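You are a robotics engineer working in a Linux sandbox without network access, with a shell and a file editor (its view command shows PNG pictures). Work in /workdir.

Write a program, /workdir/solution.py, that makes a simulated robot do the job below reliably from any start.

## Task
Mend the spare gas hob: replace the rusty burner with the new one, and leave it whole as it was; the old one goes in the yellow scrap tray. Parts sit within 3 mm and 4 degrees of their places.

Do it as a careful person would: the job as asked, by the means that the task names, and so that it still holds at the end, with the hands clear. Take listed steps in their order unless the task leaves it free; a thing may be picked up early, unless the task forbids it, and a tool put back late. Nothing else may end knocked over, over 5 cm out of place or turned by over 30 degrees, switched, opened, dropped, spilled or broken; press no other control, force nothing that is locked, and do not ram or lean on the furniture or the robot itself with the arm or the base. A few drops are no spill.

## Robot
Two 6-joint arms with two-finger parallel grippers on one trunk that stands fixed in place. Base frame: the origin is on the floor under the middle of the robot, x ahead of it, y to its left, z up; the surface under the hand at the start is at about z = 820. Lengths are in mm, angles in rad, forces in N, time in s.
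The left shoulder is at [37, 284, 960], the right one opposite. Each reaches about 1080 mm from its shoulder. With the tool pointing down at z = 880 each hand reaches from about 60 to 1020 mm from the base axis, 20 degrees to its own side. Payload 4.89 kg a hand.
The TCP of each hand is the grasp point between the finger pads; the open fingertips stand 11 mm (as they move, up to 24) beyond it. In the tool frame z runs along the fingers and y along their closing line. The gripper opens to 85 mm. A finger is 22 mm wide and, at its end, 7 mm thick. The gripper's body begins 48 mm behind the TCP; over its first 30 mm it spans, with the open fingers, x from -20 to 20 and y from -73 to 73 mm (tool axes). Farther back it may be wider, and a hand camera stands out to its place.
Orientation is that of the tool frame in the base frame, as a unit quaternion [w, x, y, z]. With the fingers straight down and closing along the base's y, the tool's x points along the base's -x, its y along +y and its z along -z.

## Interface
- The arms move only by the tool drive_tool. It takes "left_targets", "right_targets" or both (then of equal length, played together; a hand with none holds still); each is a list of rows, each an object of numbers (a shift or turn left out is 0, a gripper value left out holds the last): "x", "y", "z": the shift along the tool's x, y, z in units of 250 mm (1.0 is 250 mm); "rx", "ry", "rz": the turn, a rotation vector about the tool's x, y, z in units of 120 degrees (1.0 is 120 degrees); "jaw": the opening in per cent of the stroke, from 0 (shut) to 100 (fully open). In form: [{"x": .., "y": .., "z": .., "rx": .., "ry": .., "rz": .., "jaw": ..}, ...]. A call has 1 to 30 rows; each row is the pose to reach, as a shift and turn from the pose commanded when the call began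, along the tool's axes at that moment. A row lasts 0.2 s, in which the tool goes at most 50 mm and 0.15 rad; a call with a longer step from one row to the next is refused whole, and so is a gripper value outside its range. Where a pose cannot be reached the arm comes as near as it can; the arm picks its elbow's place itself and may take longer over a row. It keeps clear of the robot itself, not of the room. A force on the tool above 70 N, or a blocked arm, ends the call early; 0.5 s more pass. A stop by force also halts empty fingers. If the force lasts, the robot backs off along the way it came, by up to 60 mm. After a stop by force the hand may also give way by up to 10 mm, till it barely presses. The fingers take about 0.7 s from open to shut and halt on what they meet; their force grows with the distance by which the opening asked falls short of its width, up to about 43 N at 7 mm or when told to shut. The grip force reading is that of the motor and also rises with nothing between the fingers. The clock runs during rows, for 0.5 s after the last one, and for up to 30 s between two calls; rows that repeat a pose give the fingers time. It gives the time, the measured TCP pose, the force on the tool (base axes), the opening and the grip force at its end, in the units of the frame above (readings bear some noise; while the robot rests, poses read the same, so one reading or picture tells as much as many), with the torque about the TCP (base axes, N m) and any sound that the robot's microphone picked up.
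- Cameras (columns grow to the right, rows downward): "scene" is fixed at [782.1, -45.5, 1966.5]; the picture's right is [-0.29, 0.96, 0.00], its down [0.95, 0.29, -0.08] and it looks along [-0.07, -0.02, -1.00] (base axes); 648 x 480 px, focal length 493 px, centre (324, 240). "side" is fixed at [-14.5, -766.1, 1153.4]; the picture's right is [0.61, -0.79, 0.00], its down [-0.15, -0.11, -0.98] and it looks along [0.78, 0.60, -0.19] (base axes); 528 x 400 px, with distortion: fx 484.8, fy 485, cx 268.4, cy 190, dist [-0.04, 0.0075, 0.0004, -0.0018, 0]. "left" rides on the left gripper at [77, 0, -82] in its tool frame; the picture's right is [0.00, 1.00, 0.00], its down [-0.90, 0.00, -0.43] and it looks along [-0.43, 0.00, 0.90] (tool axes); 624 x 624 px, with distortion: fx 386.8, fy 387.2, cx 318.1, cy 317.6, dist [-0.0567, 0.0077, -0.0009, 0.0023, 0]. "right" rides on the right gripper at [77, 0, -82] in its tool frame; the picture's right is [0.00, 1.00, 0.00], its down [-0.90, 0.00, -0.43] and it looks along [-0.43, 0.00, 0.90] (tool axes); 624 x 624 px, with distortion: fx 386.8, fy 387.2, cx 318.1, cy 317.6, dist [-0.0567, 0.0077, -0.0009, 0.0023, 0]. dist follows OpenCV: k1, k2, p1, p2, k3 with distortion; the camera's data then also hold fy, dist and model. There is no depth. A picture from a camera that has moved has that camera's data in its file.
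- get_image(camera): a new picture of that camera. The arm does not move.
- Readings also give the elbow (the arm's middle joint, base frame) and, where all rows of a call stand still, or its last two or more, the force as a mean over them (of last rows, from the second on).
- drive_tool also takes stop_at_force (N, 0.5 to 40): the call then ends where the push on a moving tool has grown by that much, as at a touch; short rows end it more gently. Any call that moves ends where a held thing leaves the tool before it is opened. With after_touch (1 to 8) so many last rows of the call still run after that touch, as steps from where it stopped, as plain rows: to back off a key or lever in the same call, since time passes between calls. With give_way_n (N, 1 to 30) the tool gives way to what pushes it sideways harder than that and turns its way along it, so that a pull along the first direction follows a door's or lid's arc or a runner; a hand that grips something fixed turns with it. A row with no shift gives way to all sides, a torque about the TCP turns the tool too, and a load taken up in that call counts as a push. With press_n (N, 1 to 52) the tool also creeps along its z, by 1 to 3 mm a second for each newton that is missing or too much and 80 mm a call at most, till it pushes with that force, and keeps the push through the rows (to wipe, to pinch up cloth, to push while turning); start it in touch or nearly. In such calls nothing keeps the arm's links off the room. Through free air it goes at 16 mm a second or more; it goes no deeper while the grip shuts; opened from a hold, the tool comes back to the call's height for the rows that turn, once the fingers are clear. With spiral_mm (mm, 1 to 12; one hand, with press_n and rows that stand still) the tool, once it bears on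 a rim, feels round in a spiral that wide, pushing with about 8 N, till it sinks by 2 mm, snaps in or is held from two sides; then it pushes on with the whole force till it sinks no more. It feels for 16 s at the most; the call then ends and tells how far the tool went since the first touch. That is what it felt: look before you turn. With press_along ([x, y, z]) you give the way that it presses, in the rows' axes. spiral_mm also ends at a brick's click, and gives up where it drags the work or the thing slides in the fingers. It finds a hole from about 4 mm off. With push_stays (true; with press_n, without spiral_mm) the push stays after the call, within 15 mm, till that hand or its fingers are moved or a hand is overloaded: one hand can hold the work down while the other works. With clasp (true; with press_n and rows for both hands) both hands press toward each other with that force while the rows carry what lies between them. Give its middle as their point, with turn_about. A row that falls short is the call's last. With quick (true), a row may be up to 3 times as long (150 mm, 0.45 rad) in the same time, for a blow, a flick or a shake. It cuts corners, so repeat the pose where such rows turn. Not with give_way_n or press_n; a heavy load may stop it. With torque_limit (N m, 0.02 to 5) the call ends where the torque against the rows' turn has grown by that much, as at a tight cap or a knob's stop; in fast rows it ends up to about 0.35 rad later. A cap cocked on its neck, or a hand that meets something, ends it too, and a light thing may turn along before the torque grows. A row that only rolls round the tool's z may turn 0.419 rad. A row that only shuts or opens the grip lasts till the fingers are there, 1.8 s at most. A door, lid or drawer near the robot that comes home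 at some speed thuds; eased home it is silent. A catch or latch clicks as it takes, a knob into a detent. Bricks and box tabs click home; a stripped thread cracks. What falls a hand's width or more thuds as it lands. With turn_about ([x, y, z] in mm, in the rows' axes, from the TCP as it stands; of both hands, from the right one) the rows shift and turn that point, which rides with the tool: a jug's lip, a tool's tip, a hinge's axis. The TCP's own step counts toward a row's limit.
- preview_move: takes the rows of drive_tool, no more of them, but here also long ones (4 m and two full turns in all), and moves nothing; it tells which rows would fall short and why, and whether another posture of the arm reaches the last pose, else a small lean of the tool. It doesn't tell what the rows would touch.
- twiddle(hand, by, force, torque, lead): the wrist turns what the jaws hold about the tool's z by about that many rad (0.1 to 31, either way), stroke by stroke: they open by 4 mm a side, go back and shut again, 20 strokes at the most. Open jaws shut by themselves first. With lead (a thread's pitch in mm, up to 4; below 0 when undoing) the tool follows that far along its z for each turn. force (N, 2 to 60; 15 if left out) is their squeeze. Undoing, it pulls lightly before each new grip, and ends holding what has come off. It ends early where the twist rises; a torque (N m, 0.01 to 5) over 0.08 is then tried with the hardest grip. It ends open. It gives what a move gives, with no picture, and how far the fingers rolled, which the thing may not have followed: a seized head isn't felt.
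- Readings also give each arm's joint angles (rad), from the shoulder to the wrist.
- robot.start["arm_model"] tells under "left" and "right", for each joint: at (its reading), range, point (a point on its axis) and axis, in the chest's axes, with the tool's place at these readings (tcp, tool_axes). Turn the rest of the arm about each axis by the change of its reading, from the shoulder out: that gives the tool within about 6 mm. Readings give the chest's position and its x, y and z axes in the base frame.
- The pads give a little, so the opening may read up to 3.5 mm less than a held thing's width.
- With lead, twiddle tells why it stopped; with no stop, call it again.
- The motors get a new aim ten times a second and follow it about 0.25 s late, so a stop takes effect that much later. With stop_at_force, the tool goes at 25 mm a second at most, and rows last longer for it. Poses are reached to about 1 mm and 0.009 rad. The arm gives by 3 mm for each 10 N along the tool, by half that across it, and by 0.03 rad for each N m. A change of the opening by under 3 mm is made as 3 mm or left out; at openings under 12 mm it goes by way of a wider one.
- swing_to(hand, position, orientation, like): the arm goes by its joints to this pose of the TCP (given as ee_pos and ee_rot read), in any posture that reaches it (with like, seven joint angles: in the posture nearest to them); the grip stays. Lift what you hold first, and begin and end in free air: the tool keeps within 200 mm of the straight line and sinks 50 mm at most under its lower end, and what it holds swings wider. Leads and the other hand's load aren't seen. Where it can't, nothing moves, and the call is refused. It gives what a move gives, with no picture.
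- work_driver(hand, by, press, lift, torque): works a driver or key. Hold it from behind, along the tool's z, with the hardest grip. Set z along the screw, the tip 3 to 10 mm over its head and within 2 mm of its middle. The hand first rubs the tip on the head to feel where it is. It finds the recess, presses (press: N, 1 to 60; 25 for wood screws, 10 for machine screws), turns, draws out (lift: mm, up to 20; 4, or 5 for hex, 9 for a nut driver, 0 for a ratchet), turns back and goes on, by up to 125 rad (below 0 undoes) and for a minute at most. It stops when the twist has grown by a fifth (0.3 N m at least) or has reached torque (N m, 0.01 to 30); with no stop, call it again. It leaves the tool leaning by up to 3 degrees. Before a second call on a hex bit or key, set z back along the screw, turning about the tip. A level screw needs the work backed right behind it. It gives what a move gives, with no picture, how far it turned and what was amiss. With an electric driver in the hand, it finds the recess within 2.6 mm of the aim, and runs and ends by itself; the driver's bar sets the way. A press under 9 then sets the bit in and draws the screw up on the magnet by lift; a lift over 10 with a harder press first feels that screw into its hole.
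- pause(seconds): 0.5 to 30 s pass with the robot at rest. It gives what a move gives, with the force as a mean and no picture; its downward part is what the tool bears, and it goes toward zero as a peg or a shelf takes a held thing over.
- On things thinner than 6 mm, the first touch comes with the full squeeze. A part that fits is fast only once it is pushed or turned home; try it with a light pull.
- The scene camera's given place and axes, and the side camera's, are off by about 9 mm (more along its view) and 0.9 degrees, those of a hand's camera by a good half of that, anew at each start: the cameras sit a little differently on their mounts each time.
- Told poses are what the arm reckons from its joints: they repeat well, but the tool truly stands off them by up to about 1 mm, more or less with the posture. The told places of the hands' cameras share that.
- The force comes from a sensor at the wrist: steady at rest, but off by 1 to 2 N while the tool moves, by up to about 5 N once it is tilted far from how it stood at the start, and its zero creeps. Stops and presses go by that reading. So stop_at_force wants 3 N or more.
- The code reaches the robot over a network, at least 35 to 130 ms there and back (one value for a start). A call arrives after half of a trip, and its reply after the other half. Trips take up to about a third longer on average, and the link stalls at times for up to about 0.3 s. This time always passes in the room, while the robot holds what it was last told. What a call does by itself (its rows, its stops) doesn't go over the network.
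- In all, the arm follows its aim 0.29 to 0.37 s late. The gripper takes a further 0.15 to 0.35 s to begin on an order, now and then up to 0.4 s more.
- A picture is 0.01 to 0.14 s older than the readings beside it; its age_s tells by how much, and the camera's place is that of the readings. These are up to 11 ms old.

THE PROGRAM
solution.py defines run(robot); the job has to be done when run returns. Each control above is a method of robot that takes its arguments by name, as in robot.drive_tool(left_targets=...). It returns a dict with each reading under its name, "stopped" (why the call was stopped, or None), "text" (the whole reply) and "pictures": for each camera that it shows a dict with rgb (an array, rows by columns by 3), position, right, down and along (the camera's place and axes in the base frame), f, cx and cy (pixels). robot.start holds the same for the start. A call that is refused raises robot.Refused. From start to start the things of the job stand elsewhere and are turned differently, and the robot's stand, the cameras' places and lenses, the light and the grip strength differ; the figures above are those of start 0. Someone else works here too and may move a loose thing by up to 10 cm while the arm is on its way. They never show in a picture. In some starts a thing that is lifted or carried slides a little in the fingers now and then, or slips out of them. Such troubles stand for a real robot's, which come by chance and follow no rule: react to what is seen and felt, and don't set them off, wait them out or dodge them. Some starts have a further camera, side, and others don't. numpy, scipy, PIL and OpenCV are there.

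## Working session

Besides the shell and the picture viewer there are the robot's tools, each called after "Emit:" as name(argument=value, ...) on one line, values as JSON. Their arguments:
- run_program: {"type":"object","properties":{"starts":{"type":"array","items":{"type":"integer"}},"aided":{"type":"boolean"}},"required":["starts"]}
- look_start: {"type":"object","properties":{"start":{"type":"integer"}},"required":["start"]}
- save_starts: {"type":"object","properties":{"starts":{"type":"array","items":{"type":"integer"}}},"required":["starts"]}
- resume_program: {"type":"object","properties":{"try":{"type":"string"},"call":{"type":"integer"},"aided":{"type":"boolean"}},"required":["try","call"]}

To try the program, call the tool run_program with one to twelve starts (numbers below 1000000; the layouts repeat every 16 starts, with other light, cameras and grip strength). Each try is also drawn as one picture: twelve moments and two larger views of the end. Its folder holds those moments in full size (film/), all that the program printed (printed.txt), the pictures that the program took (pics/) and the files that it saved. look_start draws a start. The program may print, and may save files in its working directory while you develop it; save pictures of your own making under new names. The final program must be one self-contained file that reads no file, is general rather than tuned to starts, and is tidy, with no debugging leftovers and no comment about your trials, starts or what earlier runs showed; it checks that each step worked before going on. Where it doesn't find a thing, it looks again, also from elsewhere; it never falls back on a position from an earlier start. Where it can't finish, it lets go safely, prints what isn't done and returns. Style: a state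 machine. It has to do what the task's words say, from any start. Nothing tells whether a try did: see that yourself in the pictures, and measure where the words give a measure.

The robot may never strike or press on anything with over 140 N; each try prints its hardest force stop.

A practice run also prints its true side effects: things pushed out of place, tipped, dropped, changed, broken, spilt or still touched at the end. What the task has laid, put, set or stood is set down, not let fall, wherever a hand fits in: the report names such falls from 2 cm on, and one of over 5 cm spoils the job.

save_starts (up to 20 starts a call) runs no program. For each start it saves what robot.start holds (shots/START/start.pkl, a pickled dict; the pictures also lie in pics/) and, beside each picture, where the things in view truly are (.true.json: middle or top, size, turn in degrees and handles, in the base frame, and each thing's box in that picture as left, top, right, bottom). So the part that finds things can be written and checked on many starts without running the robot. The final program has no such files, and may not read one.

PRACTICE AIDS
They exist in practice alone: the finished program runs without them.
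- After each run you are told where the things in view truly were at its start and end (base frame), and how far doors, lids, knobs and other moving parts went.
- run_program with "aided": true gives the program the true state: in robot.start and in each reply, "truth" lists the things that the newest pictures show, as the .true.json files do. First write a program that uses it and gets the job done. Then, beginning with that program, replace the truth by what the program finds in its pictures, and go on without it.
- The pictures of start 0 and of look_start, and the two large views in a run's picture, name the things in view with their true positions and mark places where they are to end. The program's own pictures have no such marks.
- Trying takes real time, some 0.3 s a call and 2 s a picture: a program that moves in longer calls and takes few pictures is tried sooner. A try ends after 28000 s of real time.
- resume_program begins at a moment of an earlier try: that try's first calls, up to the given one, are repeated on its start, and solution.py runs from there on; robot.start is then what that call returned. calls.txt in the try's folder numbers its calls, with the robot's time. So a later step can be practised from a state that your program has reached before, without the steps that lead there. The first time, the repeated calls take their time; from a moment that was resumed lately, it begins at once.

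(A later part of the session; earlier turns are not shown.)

```bash
cd /workdir/dev; ls; cat build.sh; wc -l src/*; python sm.py 022 | head -80
```

```text
T.py
aided_full.py
base.py
build.sh
cam.py
e1.py
e2.py
er.py
geo.py
lg.sh
mkresume.py
mont.py
p1.py
p2.py
p3.py
p4.py
p5.py
p6.py
p7.py
p8.py
prof.py
prong.py
s1.py
shapefit.py
sm.py
src
sub.py
t1.py
t2.py
t3.py
t4.py
t5.py
v.png
v1.py
v2.py
#!/bin/bash
# build.sh final | debug [experiment.py]
cd /workdir/dev
cat src/[a-y]_*.py > /workdir/solution.py
[ "$1" = final ] || cat src/z_debug.py $2 >> /workdir/solution.py
python -m py_compile /workdir/solution.py && wc -l /workdir/solution.py
  330 src/a_geometry.py
  463 src/b_vision.py
  302 src/c_arm.py
  504 src/d_job.py
   67 src/z_debug.py
 1666 total
== 022_start40 pan>Ar pan>Ar flame>Ar flame>Ar drip>Ar drip>Ar rusty>Tr new>Sl drip>Sl drip>Sr drip>Sr drip>Sr flame>Sr flame>Sr flame>Sr pan>Sr pan>Sr
[42|66s|9] track gas hob [803.6 -51.4 857.5] tilt 0.1 hd 0.5 | err [ 2.6 -1.4 0.5] ttilt 0 tyaw 0.0 0.75
[59|102s|13] >> carry: TEST DROP pan support at [-56. -80. 62.]
[68|115s|14] fit pan suppo n1 v[65, 68] 0.33 [ 745.6 -136.2 933.1] tilt 7.5
[68|115s|15] located pan suppo [ 745.2 -136.5 927.5] tilt 11.0 hd 0.4 | err [ 0.2 -0.5 0.5] ttilt 11 tyaw 0.0
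[85|142s|18] hover pan suppo [ 744.9 -136.3 927.8] tilt 11.0 hd 0.3 | err [-0.1 -0.3 0.8] ttilt 11 tyaw 0.0
[130|228s|24] >> carry: TEST DROP flame cap at [-49. -47. 31.]
[138|240s|24] fit flame cap n1 v[135, 138] 0.31 [757.6 -91.7 907.6] tilt 21.6
[138|240s|25] located flame cap [762. -87.1 902. ] tilt 29.3 hd 0.2 | err [ 1. -0.1 0. ] ttilt 29 tyaw 4.0
[148|255s|27] hover flame cap [761.9 -87.2 902.5] tilt 29.2 hd 0.2 | err [ 0.9 -0.2 0.5] ttilt 29 tyaw 4.0
[185|319s|30] >> carry: TEST DROP drip bowl at [-68. 60. 38.]
[193|331s|31] fit drip bowl n1 v[190, 193] 0.52 [735.9 10.3 914.6] tilt 1.7
[193|331s|32] located drip bowl [732.4 12.3 915.1] tilt 6.3 hd -0.2 | err [ 0.4 -0.7 0.1] ttilt 6 tyaw -1.0
[212|367s|35] hover drip bowl [732.3 12.3 914.7] tilt 6.2 hd -0.2 | err [ 0.3 -0.7 -0.3] ttilt 6 tyaw -1.0
[329|576s|48] >> carry: TEST DROP drip bowl at [-41. 40. 39.]
[338|589s|50] located drip bowl [758. -9.7 917.3] tilt 8.3 hd 0.1 | err [ 1. -0.7 0.3] ttilt 8 tyaw 2.0
[348|609s|52] hover drip bowl [757.6 -9.1 917.6] tilt 8.3 hd 0.0 | err [ 0.6 -0.1 0.6] ttilt 8 tyaw 2.0
[356|621s|53] >> carry: stopped in row 8 (right hand): the held thing left the tool; the commanded pose is now the measured one
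[364|634s|53] fit drip bowl n1 v[361, 364] 0.46 [772. -20.1 916.7] tilt 3.1
[364|634s|54] located drip bowl [767.7 -18.1 918. ] tilt 8.9 hd 0.1 | err [-0.3 -0.1 1. ] ttilt 9 tyaw 5.0
[374|650s|56] hover drip bowl [767.7 -17.8 918.2] tilt 8.9 hd 0.1 | err [-0.3 0.2 1.2] ttilt 9 tyaw 5.0
[391|676s|58] located drip bowl [773. -16.2 918.1] tilt 9.1 hd 11.3 | err [ 0. -0.2 1.1] ttilt 9 tyaw 9.0
[395|683s|60] hover drip bowl [773. -16.2 918. ] tilt 9.1 hd 11.3 | err [-0. -0.2 1. ] ttilt 9 tyaw 9.0
[430|747s|66] >> carry: TEST DROP flame cap at [-34. -33. 32.]
[438|759s|67] located flame cap [766.1 -84.2 907.2] tilt 14.0 hd -0.0 | err [ 0.1 -0.2 1.2] ttilt 13 tyaw 1.0
[448|781s|75] hover flame cap [766.5 -83.9 906.7] tilt 13.8 hd -0.1 | err [0.5 0.1 0.7] ttilt 13 tyaw 1.0
[453|790s|75] >> carry: stopped in row 5 (right hand): the held thing left the tool; the commanded pose is now the measured one
[462|803s|76] located flame cap [766.4 -84.5 907. ] tilt 14.5 hd -0.1 | err [ 0.4 -0.5 1. ] ttilt 13 tyaw 0.0
[472|826s|87] hover flame cap [766.6 -84.1 907. ] tilt 13.6 hd -0.1 | err [ 0.6 -0.1 1. ] ttilt 13 tyaw 0.0
[516|902s|93] >> carry: TEST DROP pan support at [-150. -393. 24.]
[525|915s|94] fit pan suppo n1 v[522, 525] 0.15 [ 653.5 -438.1 904.2] tilt 0.6
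[525|915s|95] located pan suppo [ 653.3 -437.1 872. ] tilt 19.3 hd 1.0 | err [ 0.3 -1.1 1. ] ttilt 20 tyaw 2.0
[543|942s|97] hover pan suppo [ 653.1 -437. 871.8] tilt 19.6 hd 0.9 | err [ 0.1 -1. 0.8] ttilt 20 tyaw 2.0
[574|1003s|102] fit pan suppo n1 v[571, 574] 0.53 [801.3 -50.6 916.2] tilt 0.3
== 022_start41 pan>Ar pan>Ar flame>Ar flame>Ar drip>Ar drip>Ar rusty>Tr new>Sl drip>Sr drip>Sr flame>Sr flame>Sr pan>Sr pan>Sr
[65|114s|15] >> carry: TEST DROP pan support at [-101. -238. 49.]
[74|127s|15] fit pan suppo n1 v[71, 74] 0.06 [ 749.4 -334.5 909.1] tilt 2.5
[74|127s|16] located pan suppo [ 736.2 -350.1 858.2] tilt 10.4 hd -1.3 | err [ 0.2 -0.1 0.2] ttilt 11 tyaw -1.0
[90|153s|19] hover pan suppo [ 736.6 -350.1 857.5] tilt 10.3 hd -0.8 | err [ 0.6 -0.1 -0.5] ttilt 11 tyaw -1.0
[105|189s|23] load pan suppo [698.9 -5.3 941.7] tilt 6.1 hd 0.7 | err [-0.1 -0.3 1.7] ttilt 6 tyaw -2.0 slid [ 2.2 -1.6 -3.2] [-0.7 0.5 -1.8] w 54.8 0.50
[108|196s|23] load pan suppo [700.3 106.7 924.4] tilt 4.2 hd 0.1 | err [ 0.3 -1.3 1.4] ttilt 4 tyaw -2.0 slid [ 3.3 -1.9 -0.4] [-0.4 0.5 -2.1] w 54.8 0.57
[140|260s|30] >> carry: TEST DROP flame cap at [-42. -39. 32.]
[148|273s|31] fit flame cap n1 v[145, 148] 0.49 [ 809.6 -136.5 898.5] tilt 20.0
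[148|273s|31] located flame cap [ 810.2 -135.5 902.2] tilt 29.5 hd 0.0 | err [ 0.2 -0.5 0.2] ttilt 30 tyaw 1.0
[158|288s|33] hover flame cap [ 810.3 -135.3 902.1] tilt 29.6 hd 0.0 | err [ 0.3 -0.3 0.1] ttilt 30 tyaw 1.0
[199|358s|36] >> carry: TEST DROP drip bowl at [-85. 79. 36.]
[332|596s|54] >> carry: TEST DROP drip bowl at [-72. 65. 36.]
[390|699s|69] >> carry: stopped in row 13 (right hand): the held thing left the tool; the commanded pose is now the measured one
[398|712s|70] fit flame cap n1 v[395, 398] 0.14 [ 784.4 -160.5 902.7] tilt 10.1
[398|712s|70] located flame cap [ 768.3 -166. 906.3] tilt 10.6 hd 0.1 | err [ 0.3 -0. 0.3] ttilt 10 tyaw 35.0
[408|736s|81] hover flame cap [ 768.3 -166.1 906.8] tilt 10.5 hd 0.0 | err [ 0.3 -0.1 0.8] ttilt 10 tyaw 35.0
[453|810s|84] >> carry: TEST DROP pan support at [-130. 359. -28.]
[455|813s|84] feel True [ 0. 0. 54.8]
[466|834s|85] fit pan suppo n1 v[463, 466] 0.36 [725. 256.2 853.2] tilt 1.8
[466|834s|86] located pan suppo [723.2 258. 853.2] tilt 7.6 hd -1.6 | err [ 0.2 -0. 0.2] ttilt 7 tyaw -2.0
[471|846s|87] hover pan suppo [723.1 257.8 853.3] tilt 7.7 hd -1.7 | err [ 0.1 -0.2 0.3] ttilt 7 tyaw -2.0
[501|904s|91] fit pan suppo n1 v[498, 501] 0.53 [851.8 -99.7 915.6] tilt 0.2
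[515|927s|96] fit pan suppo n1 v[512, 515] 0.53 [851.7 -99.7 915.7] tilt 0.2
[525|941s|98] fit pan suppo n1 v[519, 522, 525] 0.53 [851.7 -99.9 915.7] tilt 0.3
== 022_start42 pan>Ar pan>Ar flame>Ar flame>Ar drip>Ar drip>Ar rusty>Tr new>Sl drip>Sl drip>Sr flame>Sr flame>Ar flame>Sr pan>Sr pan>Sr
[64|111s|14] >> carry: TEST DROP pan support at [ -92. -201. 46.]
[73|124s|15] fit pan suppo n1 v[70, 73] 0.15 [ 706.8 -256.9 911.9] tilt 5.6
[73|124s|16] located pan suppo [ 702.6 -259.7 892.2] tilt 17.9 hd -1.4 | err [-0.4 -0.7 0.2] ttilt 18 tyaw -1.0
[88|149s|18] hover pan suppo [ 702.8 -259.9 892. ] tilt 18.0 hd -1.6 | err [-0.2 -0.9 0. ] ttilt 18 tyaw -1.0
[131|226s|23] >> carry: TEST DROP flame cap at [-35. -34. 31.]
[139|238s|24] located flame cap [766.1 -85.1 905.2] tilt 14.1 hd 0.1 | err [ 0.1 -1.1 -0.8] ttilt 13 tyaw 2.0
[149|254s|25] hover flame cap [766.2 -85.2 906. ] tilt 13.9 hd 0.1 | err [ 0.2 -1.2 -0. ] ttilt 13 tyaw 2.0
[195|324s|29] >> carry: TEST DROP drip bowl at [-7. 5. 39.]
[203|336s|31] located drip bowl [791.5 -42.8 917.4] tilt 9.3 hd 0.0 | err [-0.5 -0.8 -0.6] ttilt 9 tyaw -1.0
[212|352s|33] hover drip bowl [791.7 -42.9 917.3] tilt 9.3 hd 0.0 | err [-0.3 -0.9 -0.7] ttilt 9 tyaw -1.0
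[331|562s|46] >> carry: TEST DROP drip bowl at [-55. 51. 40.]
[340|575s|48] located drip bowl [745.5 3.1 914.8] tilt 7.3 hd -0.4 | err [ 0.5 -0.9 -0.2] ttilt 7 tyaw -2.0
[350|595s|50] hover drip bowl [744.6 3. 914.7] tilt 7.1 hd -0.4 | err [-0.4 -1. -0.3] ttilt 7 tyaw -2.0
[392|667s|56] >> carry: TEST DROP flame cap at [-41. -39. 32.]
[400|679s|57] fit flame cap n1 v[397, 400] 0.33 [755.4 -87.6 902.7] tilt 11.8
[400|679s|57] located flame cap [759.1 -84.9 901.8] tilt 31.5 hd 0.0 | err [ 0.1 -0.9 -0.2] ttilt 32 tyaw 1.0
[410|716s|81] hover flame cap [759.4 -84.9 901.7] tilt 31.5 hd 0.0 | err [ 0.4 -0.9 -0.3] ttilt 32 tyaw 1.0
[481|850s|93] >> carry: TEST DROP pan support at [-58. -88. 61.]
[490|862s|94] fit pan suppo n1 v[487, 490] 0.28 [ 743.8 -138.2 925.9] tilt 5.1
[490|862s|95] located pan suppo [ 744.7 -140.8 925.9] tilt 11.3 hd 1.0 | err [-0.3 -0.8 -0.1] ttilt 11 tyaw 1.0
```

```bash
cd /workdir/dev; cat src/a_geometry.py src/b_vision.py
```

```text
"""Replace the rusty burner of the spare gas hob and put the hob together again.

The things of the job are found by fitting their shapes to the edges and colours
in the pictures. A state machine then moves one part at a time (approach, grasp,
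carry, set down, check), and picks each move from what it last saw, so a part that
has slipped or been moved is simply found and taken again.

Lengths are in mm and angles in degrees. A pose is a 4 x 4 matrix; the helpers
also take stacks of poses.
"""
import itertools
import math
from collections import Counter
from dataclasses import dataclass, field
from enum import Enum, auto
from functools import cached_property, lru_cache, partial

import cv2
import numpy as np
from numpy.linalg import inv, norm
from scipy.spatial.transform import Rotation

RANDOM = np.random.default_rng(0)
X, Y, Z = np.eye(3)


# ---------------------------------------------------------------------------- poses

def pose(shift=(0, 0, 0), turn=(0, 0, 0)):
    """The pose with this position and this rotation vector."""
    shift, turn = np.broadcast_arrays(np.asarray(shift, float), np.asarray(turn, float))
    matrix = np.zeros(shift.shape[:-1] + (4, 4))
    rotation = Rotation.from_rotvec(np.radians(turn).reshape(-1, 3)).as_matrix()
    matrix[..., :3, :3] = rotation.reshape(shift.shape + (3,))
    matrix[..., :3, 3] = shift
    matrix[..., 3, 3] = 1
    return matrix


def turned(axis, angle):
    return pose(turn=np.multiply.outer(angle, axis))


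def shifted(axis, length):
    return pose(np.multiply.outer(length, axis))


def apply(poses, points):
    return points @ np.swapaxes(poses[..., :3, :3], -1, -2) + poses[..., None, :3, 3]


def position(poses):
    return poses[..., :3, 3]


def placed(poses, point):
    """The same orientation at another position."""
    return pose(point - position(poses)) @ poses


def tilt(poses):
    return np.degrees(np.arccos(np.clip(poses[..., 2, 2], -1, 1)))


def heading(poses):
    """The turn about the vertical that is left when the tilt is taken out."""
    return np.degrees(np.arctan2(poses[..., 1, 0] - poses[..., 0, 1], poses[..., 0, 0] + poses[..., 1, 1]))


def wrap(angle, period=360):
    return (angle + period / 2) % period - period / 2


def rotation_vector(poses):
    return np.degrees(Rotation.from_matrix(poses[..., :3, :3]).as_rotvec())


def difference(first, second):
    """How far apart two poses are: (distance, angle)."""
    step = inv(first) @ second
    return norm(position(step)), norm(rotation_vector(step))


def unit(vectors):
    return vectors / np.maximum(norm(vectors, axis=-1, keepdims=True), 1e-9)


def grid(*axes):
    return np.stack(np.meshgrid(*axes, indexing="ij"), -1).reshape(-1, len(axes)).astype(float)


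def sphere(count):
    """Directions spread evenly over a sphere."""
    height = 1 - (2 * np.arange(count) + 1) / count
    angle = np.arange(count) * math.pi * (3 - math.sqrt(5))
    ring = np.sqrt(1 - height ** 2)
    return np.stack([ring * np.cos(angle), ring * np.sin(angle), height], -1)


# --------------------------------------------------------------------------- shapes
# A solid is a function that gives the signed distance of points from its surface.
# An edge is an array of rows (point, tangent, normal); the normal is zero on a
# crease, and on a round wall it tells from where the point lies on the outline.

def outline(corners, cell=0.25, pad=30):
    """Signed distance from a polygon in the plane."""
    corners = np.array(corners, float)
    low, high = corners.min(0) - pad, corners.max(0) + pad
    inside = np.zeros(((high - low) / cell + 2).astype(int)[::-1], np.uint8)
    cv2.fillPoly(inside, [np.round((corners - low) / cell).astype(np.int32)], 1)
    table = cell * (cv2.distanceTransform(1 - inside, cv2.DIST_L2, 0) - cv2.distanceTransform(inside, cv2.DIST_L2, 0))

    def distance(u, v):
        near_u, near_v = np.clip(u, low[0], high[0]), np.clip(v, low[1], high[1])
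        found = table[((near_v - low[1]) / cell + 0.5).astype(int), ((near_u - low[0]) / cell + 0.5).astype(int)]
        return found + 0.7 * np.hypot(u - near_u, v - near_v)
    return distance


def revolved(profile):
    section = outline(profile)
    return lambda p: section(np.hypot(p[..., 0], p[..., 1]), p[..., 2])


def box(low, high):
    middle, half = np.add(low, high) / 2, np.subtract(high, low) / 2

    def distance(p):
        beyond = np.abs(p - middle) - half
        return norm(np.maximum(beyond, 0), axis=-1) + np.minimum(beyond.max(-1), 0)
    return distance


def union(*solids):
    return lambda p: np.min([solid(p) for solid in solids], 0)


def without(solid, hollow):
    return lambda p: np.maximum(solid(p), -hollow(p))


def circle(radius, height, step=4):
    angle = np.linspace(0, 2 * math.pi, max(24, round(2 * math.pi * radius / step)), endpoint=False)
    outward = np.outer(np.cos(angle), X) + np.outer(np.sin(angle), Y)
    return np.stack([radius * outward + height * Z, np.cross(Z, outward), 0 * outward], 1)


def wall(radius, low, high):
    rings = np.concatenate([circle(radius, z, radius / 12) for z in np.arange(low + 1.5, high - 1, 2.5)])
    return np.stack([rings[:, 0], 0 * rings[:, 0] + Z, np.cross(rings[:, 1], Z)], 1)


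def lines(*corners, step=4, inset=2):
    rows = []
    for start, end in zip(np.array(corners, float), np.array(corners[1:], float)):
        length, tangent = norm(end - start), unit(end - start)
        rows += [(start + s * tangent, tangent, 0 * Z) for s in np.arange(inset, length - inset + 0.1, step)]
    return np.array(rows)


def rectangle(half_x, half_y, height, **spacing):
    return lines(*[(a * half_x, b * half_y, height) for a, b in ((1, 1), (-1, 1), (-1, -1), (1, -1), (1, 1))], **spacing)


def hidden(solid, points, toward, length):
    """Whether the solid lies on the rays that leave the points in these directions."""
    steps = np.concatenate([np.arange(1.5, 12, 1.5), np.arange(12, length, 2.5)])
    return solid(points[:, None] + steps[:, None] * toward[..., None, :]).min(1) < -0.45


SIGHT_LINES = sphere(150)


@dataclass
class Grip:
    """A place where a part is held, with the fingers closing along one of its radii.

    A hold that leaves the fingers less far apart than `firm` is a loose one.
    """
    radius: float
    height: float
    width: float
    depths: tuple
    leans: range
    cost: float = 0.0
    firm: float = 0.0


class Shape:
    """The form and the colour of a thing, with its origin at the middle of its height.

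    The measures are given from the hob's top for its parts, so that `seat` tells
    how high a part's origin is when it is in its place. `period` is the turn after
    which the thing looks the same again, and 0 for a round one; `sides` are the turns
    at which its grips repeat. A part laid aside stays `keep_out` from the hob's middle,
    on ground that is level within `footing`; it is carried `gap` clear of other things.
    """

    def __init__(self, solid, edges, half, heights, colour, period=0, grips=(), sides=np.arange(0, 360, 15),
                 keep_out=0, footing=0, gap=0):
        self.seat = sum(heights) / 2
        self.half = np.array([*np.broadcast_to(half, 2), heights[1] - self.seat])
        self.distance = lambda points: solid(points + self.seat * Z)
        self.edges = np.concatenate(edges) - np.array([self.seat * Z, 0 * Z, 0 * Z])
        self.colour, self.period, self.grips, self.sides = colour, period, grips, sides
        self.keep_out, self.footing, self.gap = keep_out, footing, gap
        self.radius = norm(self.half)

    @cached_property
    def skin(self):
        """Points that cover the surface closely, in random order."""
        step = np.clip(self.radius / 40, 1.5, 3)
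        points = grid(*[np.arange(-half - 1, half + step, step) for half in self.half])
        points = points[np.abs(self.distance(points)) < 0.6 * step]
        slope = np.stack([self.distance(points + 0.5 * a) - self.distance(points - 0.5 * a) for a in (X, Y, Z)], -1)
        return RANDOM.permutation(points - unit(slope) * self.distance(points)[:, None])

    @cached_property
    def templates(self):
        """For each line of sight, a sample of the edges and of the surface seen along it."""
        edges, patches = [], []
        for sight in SIGHT_LINES:
            rows = self.edges[np.abs(self.edges[:, 2] @ sight) < 0.045]
            for found, kept, points, count in ((edges, rows, rows[:, 0], 72), (patches, self.skin[:120], self.skin[:120], 24)):
                seen = ~hidden(self.distance, points, sight, min(self.radius, 60) * 1.5)
                choice = kept[seen] if seen.any() else kept
                found.append(choice[np.linspace(0, len(choice) - 1, count).astype(int)])
        return np.array(edges, np.float32), np.array(patches, np.float32)


def burner_shape(colour):
    profile = [(0, -43), (11.3, -43), (11.3, -25), (40, -25), (40, -21), (28, -21), (29, -17), (29, 14.2),
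               (20, 14.2), (20, 8.2), (0, 8.2)]
    edges = [circle(r, z, 3) for r, z in ((11.3, -43), (40, -25), (40, -21), (29, 14.2), (19.9, 13.7))]
    grips = (Grip(0, 2, 58, (17, 11, 5), range(-135, 136, 5)), Grip(0, -36, 22.6, (7, 3), range(105, 256, 15), 6))
    edges += [wall(29, -17, 14.2), wall(11.3, -43, -25)]
    return Shape(revolved(profile), edges, 40, (-43, 14.2), colour, 0, grips, keep_out=128, footing=24, gap=11)


def cap_shape():
    profile = [(0, 8.6), (19, 8.6), (19, 14.3), (27, 14.3), (27, 22), (19, 23.7), (9, 24.8), (0, 25)]
    edges = [circle(r, z, 2.5) for r, z in ((19, 8.6), (27, 14.3), (27, 22))] + [wall(27, 14.3, 22)]
    grips = (Grip(0, 18.2, 54, (6, 3, 2.2, 1.2), range(-180, 180, 5)), Grip(0, 11, 54, (7, 5), range(120, 241, 10), 3))
    return Shape(revolved(profile), edges, 27, (8.6, 25), "gold", 0, grips, keep_out=126, footing=38, gap=7)


def bowl_shape():
    profile = [(33, -12), (65, -12), (67.6, 0), (86, 0), (86, 13), (82.2, 13), (82.2, 3), (65.3, 3), (62.6, -9), (33, -9)]
    edges = [circle(r, z, 6) for r, z in ((86, 0), (86, 13), (82.2, 13), (82.2, 3), (65.3, 3), (62.6, -9), (33, -9))]
    grips = (Grip(84, 8, 4, (4.4, 2.8, 1.5), range(-20, 21, 5), firm=3.45),)
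    return Shape(revolved(profile), edges, 86, (-12, 13), "steel", 0, grips, np.arange(0, 360, 22.5),
                 keep_out=128, footing=40, gap=9)


def support_shape():
    ring = [(89.3, 1.2), (95.9, 0), (96, 8), (89.2, 8)]
    prong = [(89, 27.2), (44, 33.6), (44, 41), (95.6, 41), (99.5, 37.2), (99.5, 8), (89, 8)]
    side = outline(prong)

    def prongs(p):
        along, across = np.abs(p[..., 0] + p[..., 1]) / math.sqrt(2), np.abs(p[..., 0] - p[..., 1]) / math.sqrt(2)
        flat, off = side(np.maximum(along, across), p[..., 2]), np.minimum(along, across) - 2.5
        return np.where((flat > 0) & (off > 0), np.hypot(flat, off), np.maximum(flat, off))

    faces = np.concatenate([lines(*[(r, y, z) for r, z in prong[:-1]], step=4) for y in (-2.4, 2.4)])
    edges = [circle(r, z, 7) for r, z in ring] + [faces @ turned(Z, 45 + 90 * k)[:3, :3].T for k in range(4)]
    grips = (Grip(71.5, 35.5, 55, (17, 11, 6), range(-45, 46, 5)),)
    return Shape(union(revolved(ring), prongs), edges, 96, (0, 41), "iron", 90, grips, np.arange(45, 360, 90),
                 keep_out=230, footing=96, gap=14)


HOB_HALF, HOB_HEIGHT = 141, 74.6


def hob_shape():
    case = without(box((-HOB_HALF, -HOB_HALF, -HOB_HEIGHT), (HOB_HALF, HOB_HALF, 0)),
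                   revolved([(-9, -45), (70, -45), (70, 60), (-9, 60)]))
    socket = revolved([(12.3, -46), (19.5, -46), (19.5, -25), (12.3, -25)])
    knob = box((-170, -95, -60), (-HOB_HALF, -45, -10))
    edges = [rectangle(HOB_HALF, HOB_HALF, 0, step=7, inset=6), circle(70, 0, 5), circle(19.5, -25), circle(12.3, -25)]
    return Shape(union(case, socket, knob), edges, (170, HOB_HALF), (-HOB_HEIGHT, 0), "red", 90)


def tray_shape():
    solid = without(box((-62.5, -75, 0), (62.5, 75, 30)), box((-55, -68, 4), (55, 68, 90)))
    return Shape(solid, [rectangle(62.5, 75, 30, inset=14)], (62.5, 75), (0, 30), "yellow", 180)


def block_shape():
    solid = without(box((-37.5, -37.5, 0), (37.5, 37.5, 24)), revolved([(-9, 6), (12.5, 6), (12.5, 60), (-9, 60)]))
    return Shape(solid, [rectangle(37.5, 37.5, 24), rectangle(37.5, 37.5, 0)], 37.5, (0, 24), "beech", 90)


def leaflet_shape():
    side = outline([(-96.5, 0), (96.5, 0), (44, 265)], cell=1)
    face = lines((-96.5, -210, 2), (-96.5, 210, 2), (44, 210, 264), (44, -210, 264), (-96.5, -210, 2), step=10)
    return Shape(lambda p: np.maximum(side(p[..., 0], p[..., 2]), np.abs(p[..., 1]) - 210), [face],
                 (96.5, 210), (0, 265), "paper", 360)


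# ------------------------------------------------------------------------- the hand

def fingertip(width):
    """How far the fingertips stand beyond the TCP at this opening."""
    return math.sqrt(57.15 ** 2 - (width / 2 - 4.9) ** 2) - 32.34


def finger_boxes(width):
    """Boxes (low, high) in the tool's frame that hold the fingers; the pads and their backs come first."""
    tip, inner = fingertip(width), width / 2
    knuckle = ((-19.5, inner + 1, tip - 58), (19.5, inner + 30, tip - 39))
    root = ((-15, 40, -80), (15, max(inner + 30, 68), -46))
    one = np.array([((-10.5, inner, tip - 38), (10.5, inner + 6.8, tip)),
                    ((-7.5, inner + 6.8, tip - 40), (7.5, inner + 12.5, tip - 8)),
                    ((-19.5, 0, -80), (19.5, 40, -50)), *np.linspace(knuckle, root, 4)])
    return np.sort(np.stack([one, one * (1, -1, 1)], 1).reshape(-1, 2, 3), axis=1)


@lru_cache(maxsize=None)
def hand_points(width):
    """Balls (centres, radii) that cover the hand with its camera and wrist, with some room to spare."""
    balls = [(0, 0, -112, 46), (0, 0, -150, 48), (0, 0, -195, 52), (0, 0, -245, 68), (0, 32, -95, 32), (0, -32, -95, 32),
             (45, 0, -112, 26), (84, 14, -96, 28), (84, -14, -96, 28)]
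    for index, (low, high) in enumerate(finger_boxes(width)):
        step, spare = (5, 0) if index < 4 else (15, 4)
        points = grid(*[np.linspace(a, b, math.ceil((b - a) / step) + 1) for a, b in zip(low, high)])
        on_edge = (np.isclose(points, low) | np.isclose(points, high)).sum(1) >= 2
        balls += [(*point, spare) for point in points[on_edge]]
    balls = np.array(balls, float)
    return balls[:, :3], balls[:, 3]


# ------------------------------------------------------------------------- pictures

# Per colour, the bounds of log(red / green), of log(green / blue) and of the
# brightness (1 is white), each as (lowest, highest).
COLOURS = {
    "red": ((0.55, 3.0), (-0.25, 0.45), (0.05, 1.0)),
    "gold": ((0.08, 0.42), (0.6, 3.0), (0.08, 1.0)),
    "yellow": ((0.02, 0.33), (0.6, 3.0), (0.15, 1.0)),
    "beech": ((0.15, 0.45), (0.3, 0.9), (0.2, 1.0)),
    "rust": ((0.35, 0.85), (0.25, 0.8), (0.05, 0.7)),
    "slate": ((-0.2, 0.05), (-0.25, 0.02), (0.05, 0.55)),
    "iron": ((-0.1, 0.1), (-0.12, 0.1), (0.0, 0.36)),
    "steel": ((-0.07, 0.07), (-0.07, 0.08), (0.3, 1.0)),
    "paper": ((-0.06, 0.1), (-0.04, 0.18), (0.3, 1.0)),
< truncated lines 347-508 >
...split(poses, 1 + len(poses) * detail // 1000000):
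            skin = apply(some, shape.skin[:detail])
            rises.append((self.heights[self.cells(skin)] - skin[..., 2]).max(-1))
        return shifted(Z, np.concatenate(rises)) @ poses


class World:
    """Where the things of the job are believed to be; a thing not yet found has no pose."""
    NOMINAL_TABLE = 820.0
    ROOM_BEHIND_HOB = 45

    def __init__(self):
        self.hob = Body("gas hob", hob_shape())
        self.tray = Body("scrap tray", tray_shape())
        self.leaflet = Body("leaflet", leaflet_shape())
        self.block = Body("wooden block", block_shape())
        self.old = Body("rusty burner", burner_shape("rust"))
        self.new = Body("new burner", burner_shape("slate"))
        self.bowl = Body("drip bowl", bowl_shape())
        self.cap = Body("flame cap", cap_shape())
        self.support = Body("pan support", support_shape())
        self.parts = [self.old, self.new, self.bowl, self.cap, self.support]
        self.bodies = [self.hob, self.tray, self.leaflet, self.block] + self.parts

    @property
    def top(self):
        """The frame at the middle of the hob's top."""
        return self.hob.pose @ shifted(Z, -self.hob.shape.seat)

    @property
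    def table(self):
        return self.NOMINAL_TABLE if self.hob.pose is None else position(self.top)[2] - HOB_HEIGHT

    def seat(self, part):
        return self.top @ shifted(Z, part.shape.seat) @ turned(Z, part.seat_turn)

    def is_seated(self, part, slack=1.0):
        if part.pose is None:
            return False
        off = inv(self.seat(part)) @ part.pose
        askew = abs(wrap(heading(off), part.shape.period)) if part.shape.period else 0
        return max(norm(position(off)[:2]) / 2.1, abs(position(off)[2]) / 2.2, tilt(off) / 3.2, askew / 2.5) < slack

    def seated(self, skip=()):
        return [part for part in self.parts if part not in skip and self.is_seated(part, 1.5)]

    def move_hob(self, where):
        for body in self.seated():
            body.pose = where @ inv(self.hob.pose) @ body.pose
        self.hob.pose = where

    def stand_hob_level(self):
        """Pictures tell heights poorly, so one that nearly agrees with the worktop's is drawn toward that."""
        error = self.table - self.NOMINAL_TABLE
        drop = error - np.clip(error, -0.6, 0.6) if abs(error) < 4 else 0
        self.move_hob(pose(position(self.hob.pose) - drop * Z, heading(self.hob.pose) * Z))

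    def others(self, skip=()):
        return [body for body in self.bodies if body.pose is not None and body not in skip]

    def distance(self, points, skip=()):
        """Signed distance from the things, from the worktop and from the wall behind the hob."""
        found = [points[..., 2] - self.table] + [body.distance(points) for body in self.others(skip)]
        if self.hob.pose is not None:
            found.append(HOB_HALF + self.ROOM_BEHIND_HOB - (points - position(self.top)) @ self.top[:3, 0])
        return np.min(found, 0)

    def clearance(self, tools, width, skip=()):
        """The room that the hand has at each of these poses."""
        centres, radii = hand_points(round(width))
        return (self.distance(apply(tools, centres), skip) - radii).min(-1)

    def in_sight(self, body, where, view, points):
        """Which of a body's points, were it at `where`, the view would show."""
        eye = position(view.pose)
        spots = apply(where, points)
        seen = sample(view.unmasked(), view.pixels(apply(inv(view.pose), spots))) > 0.9
        for other in [Body(body.name, body.shape, where)] + self.others([body]):
            toward, apart = unit(eye - spots), position(other.pose) - spots
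            depth = (apart * toward).sum(-1)
            asked = seen & (norm(apart - np.maximum(depth, 0)[:, None] * toward, axis=-1) < other.shape.radius)
            if asked.any():
                length = min(depth[asked].max() + other.shape.radius, norm(eye - position(where)) * 0.8)
                seen[asked] = ~hidden(other.distance, spots[asked], toward[asked], length)
        return seen

    def edges_in_sight(self, body, where, view):
        edges = body.shape.edges
        sight = unit(position(inv(where) @ view.pose) - edges[:, 0])
        edges = edges[(np.abs((sight * edges[:, 2]).sum(-1)) < 0.045) & (np.abs((sight * edges[:, 1]).sum(-1)) < 0.97)]
        return edges[self.in_sight(body, where, view, edges[:, 0])]


# ------------------------------------------------------------------ fitting shapes
# A freedom gives, for the three shifts and three turns of a thing, how far each may
# plausibly be from the guess.

FREE = np.array([20, 20, 20, 30, 30, 30.0])
FLAT = np.array([20, 20, 0.3, 0.1, 0.1, 30.0])
STANDING = np.array([20, 20, 5, 0.1, 0.1, 30.0])
NEAR = np.array([2, 2, 2, 3, 3, 3.0])
HELD_ACROSS = np.array([2.5, 0.4, 3, 0.5, 5, 0.5])
HELD_AT_EDGE = np.array([2.5, 1, 3, 5, 5, 2.5])
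SURE, FOUND, HINT = 0.55, 0.4, 0.2      # levels of agreement between a shape and the pictures


def nudged(poses, steps, frame=None):
    """Poses changed by (shift, turn) along the axes of `frame`, or about their own origins."""
    frame = pose(position(poses)) if frame is None else frame
    return frame @ pose(steps[..., :3], steps[..., 3:]) @ inv(frame) @ poses


def match(shape, views, poses, blur):
    """A quick score for many poses: how well edges and colour agree, give or take `blur` mm."""
    scores = np.zeros(len(poses))
    edges, patches = shape.templates
    for view, first in itertools.product(views, range(0, len(poses), 4000)):
        some = slice(first, first + 4000)
        local = (inv(view.pose) @ poses[some]).astype(np.float32)
        side = (position(inv(local)) @ SIGHT_LINES.T).argmax(1)
        scores[some] += view.edge_match(local, edges[side], blur)
        scores[some] += 0.5 * sample(view.likeness(shape.colour), view.pixels(apply(local, patches[side]))).mean(1)
    return scores


def distinct(poses, scores, count, apart):
    """The best poses, without those whose place and axis are nearly those of a better one."""
    poses, chosen = poses[np.argsort(-scores)[:40 * count]], []
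    marks = np.concatenate([position(poses), 40 * poses[:, :3, 2]], 1)
    open_ones = np.ones(len(poses), bool)
    while open_ones.any() and len(chosen) < count:
        chosen.append(open_ones.argmax())
        open_ones &= norm(marks - marks[chosen[-1]], axis=1) > apart
    return poses[chosen]


def climb(score, seeds, spread, blur, frame=None):
    """The best few poses that a random uphill search on score(poses, blur) reaches from the best seeds."""
    poses = seeds
    for count in (64, 32, 12, 5):
        poses = distinct(poses, score(poses, blur), count, blur)
        for size in (1, 0.7, 0.5, 0.35):
            steps = RANDOM.normal(size=(len(poses), 30, 6)) * spread * blur * size
            steps[:, 0] = 0
            tries = nudged(poses[:, None], steps, frame)
            scores = score(tries.reshape(-1, 4, 4), blur).reshape(len(poses), -1)
            poses = tries[np.arange(len(poses)), scores.argmax(1)]
        blur = max(blur * 0.55, 0.6)
    return poses


def adjust(tracks, relative, freedom, reaches, start=None):
    """The unknowns that lay edges best on the pictures, by robust least squares.

    A track is (view, edges), and relative(unknowns) gives for each track the pose
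    of its shape in the camera's frame. The reaches are in pixels.
    """
    def pixels(unknowns):
        return [view.pixels(apply(local, edges[:, 0])) for (view, edges), local in zip(tracks, relative(unknowns))]

    unknowns = np.zeros(len(freedom)) if start is None else start
    for reach in reaches:
        here = pixels(unknowns)
        moved = [pixels(unknowns + 0.01 * step) for step in np.eye(len(freedom))]
        stiffness, pull = np.diag(freedom ** -2.0), -unknowns / freedom ** 2
        for index, ((view, edges), local) in enumerate(zip(tracks, relative(unknowns))):
            if len(edges):
                at, normal = view.project_edges(local, edges)
                offset, weight = view.nearest_edges(at, normal, reach)
                weight = weight / (1 + (2.5 * offset / reach) ** 2)
                slopes = np.array([((other[index] - here[index]) * normal).sum(-1) / 0.01 for other in moved])
                stiffness, pull = stiffness + (slopes * weight) @ slopes.T, pull + (slopes * weight) @ offset
        unknowns = unknowns + np.linalg.solve(stiffness, pull)
    return unknowns


def refine(world, body, guess, views, freedom, frame=None, riders=(), reaches=(4, 3, 3, 2.5, 2, 2, 2, 2)):
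    """The exact pose near a good guess. Riders are bodies that move with this one and help to find it."""
    links = [(other, inv(body.pose) @ other.pose) for other in riders] + [(body, pose())]
    pairs = [(view, other, link) for view in views for other, link in links]
    tracks = [(view, world.edges_in_sight(other, guess @ link, view)) for view, other, link in pairs]
    steps = adjust(tracks, lambda x: [inv(view.pose) @ nudged(guess, x, frame) @ link for view, _, link in pairs],
                   freedom, reaches)
    return nudged(guess, steps, frame)


def agreement(world, body, where, views):
    """From 0 to 1, how much of the edges and colour that the body would show at `where` is really there."""
    edges_found, edges_due, colour_found, colour_due = 0, 10, 0, 3
    for view in views:
        local = inv(view.pose) @ where
        edges = world.edges_in_sight(body, where, view)
        patches = body.shape.skin[:150][world.in_sight(body, where, view, body.shape.skin[:150])]
        if len(edges) and len(patches):
            offset, weight = view.nearest_edges(*view.project_edges(local, edges), 2.5)
            edges_found += (np.minimum(weight * 1.5, 1) * np.exp(-(offset / 1.5) ** 2)).sum()
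            colour_found += sample(view.likeness(body.shape.colour), view.pixels(apply(local, patches))).sum()
            edges_due, colour_due = edges_due + len(edges), colour_due + len(patches)
    return edges_found / edges_due * math.sqrt(colour_found / colour_due)


@dataclass(order=True)
class Fit:
    score: float
    pose: np.ndarray = field(compare=False)


def best_of(world, body, guesses, views, freedom, **options):
    """The best fit near any of the guesses. Of the turns that look alike, it has the one last believed."""
    fits = [refine(world, body, guess, views, freedom, **options) for guess in guesses]
    best = max(Fit(agreement(world, body, fit, views), fit) for fit in fits)
    if body.pose is not None:
        twist, period = heading(inv(body.pose) @ best.pose), body.shape.period
        best.pose = best.pose @ turned(Z, (wrap(twist, period) if period else 0) - twist)
    return best


def best_fit(world, body, seeds, views, freedom, blur):
    """The best fit that grows from seeds of which one is right to within about `blur` mm."""
    spread = np.minimum(freedom / 10, 1) * np.repeat([1, math.degrees(1.5 / body.shape.radius)], 3)
    guesses = list(climb(partial(match, body.shape, views), seeds, spread, blur))
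    return best_of(world, body, guesses + list(seeds) * (len(seeds) == 1), views, freedom)


def held_fit(world, part, view, pinch, freedom):
    """The fit of a part that may have slid or swung in the fingers, which pinch it at the frame `pinch`."""
    kept = best_of(world, part, [part.pose], [view], np.minimum(freedom, (0.4, 0.4, 0.4, 1, 1, 1)), frame=pinch)
    guesses = list(nudged(part.pose, np.outer((0, 3, 6, 9), (0, 0, 1, 0, 0, 0)), pinch))
    edges = world.edges_in_sight(part, part.pose, view)[::2].astype(np.float32)
    if len(edges):
        steps = RANDOM.normal(size=(8000, 6)) * freedom * RANDOM.uniform(0, 3, (8000, 6))
        steps[:, 2] = np.abs(steps[:, 2])
        guesses += list(climb(lambda poses, blur: view.edge_match((inv(view.pose) @ poses).astype(np.float32), edges, blur),
                              nudged(part.pose, steps, pinch), freedom / 6, 2.5, pinch))
    slid = best_of(world, part, guesses, [view], freedom, frame=pinch, reaches=(7, 5, 4, 3, 2.5, 2, 2, 2))
    return slid if slid.score > max(kept.score + 0.04, HINT) else kept


def sweep(world, body, views, centre, half, leans=(0,)):
    """The best fit anywhere within `half` of the centre, lying on what is there."""
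    shape = body.shape
    step = float(np.clip(shape.radius / 6, 6, 18))
    swing = math.degrees(1.5 * step / shape.radius)
    span = min(shape.period, 180 if shape.period == 180 else 90) / 2
    spins = turned(Z, np.arange(-span, span, swing) if span else [0])
    ways = [(lean, way) for lean in leans for way in np.linspace(0, 360, 1 + round(360 * math.sin(math.radians(lean)) / swing), endpoint=False)]
    lean, way = np.transpose(ways)
    stances = ((turned(Z, way) @ turned(Y, lean) @ turned(Z, -way))[:, None] @ spins).reshape(-1, 4, 4)
    spots = grid(*[np.arange(c - h, c + h + 1, step) for c, h in zip(centre, np.broadcast_to(half, 2))], [0])
    seeds = (pose(spots)[:, None] @ stances).reshape(-1, 4, 4)
    if body in world.parts:
        seeds = Relief(world, [body]).rest(shape, seeds, 120)
    else:
        seeds = shifted(Z, world.table + shape.half[2]) @ seeds
        seeds = seeds[world.distance(position(seeds), [body] + world.parts) > 8]
    freedom = FREE if len(leans) > 1 else STANDING if body in world.parts else FLAT
    return best_fit(world, body, seeds, views, freedom, 0.7 * step)


def calibrate(world, camera, views, hob_freedom):
    """Find together how a hand's camera sits on its mount and where the whole hob is."""
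    guess = world.hob.pose
    freedom = np.concatenate([(6, 6, 6, 0.7, 0.7, 0.7), hob_freedom])
    unknowns = np.concatenate([position(camera.mount), rotation_vector(camera.mount), np.zeros(6)])
    for bodies, reaches in (([world.hob], (18, 14, 10, 8, 6, 4, 3)), ([world.hob] + world.seated(), (3, 3, 2.5, 2, 2, 2))):
        pairs = [(view, inv(world.hob.pose) @ body.pose) for view in views for body in bodies]
        tracks = [(view, world.edges_in_sight(body, body.pose, view)) for view in views for body in bodies]

        def relative(x):
            return [inv(view.told @ pose(x[:3], x[3:6])) @ nudged(guess, x[6:]) @ link for view, link in pairs]
        unknowns = adjust(tracks, relative, freedom, reaches, unknowns)
        camera.mount = pose(unknowns[:3], unknowns[3:6])
        world.move_hob(nudged(guess, unknowns[6:]))


def balance(world, camera, views):
    """Take a camera's colour cast from the steel of the drip bowl."""
    hues = []
    for view in views:
        skin = world.bowl.shape.skin[:500]
        skin = skin[world.in_sight(world.bowl, world.bowl.pose, view, skin)]
        if len(skin):
            hues += list(sample(view.hues, view.pixels(apply(inv(view.pose) @ world.bowl.pose, skin))))
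    hues = [hue[:2] for hue in hues if 0.2 < hue[2] < 0.93]
    if len(hues) > 20:
        camera.cast = np.clip(np.median(hues, 0), -0.2, 0.2)
```

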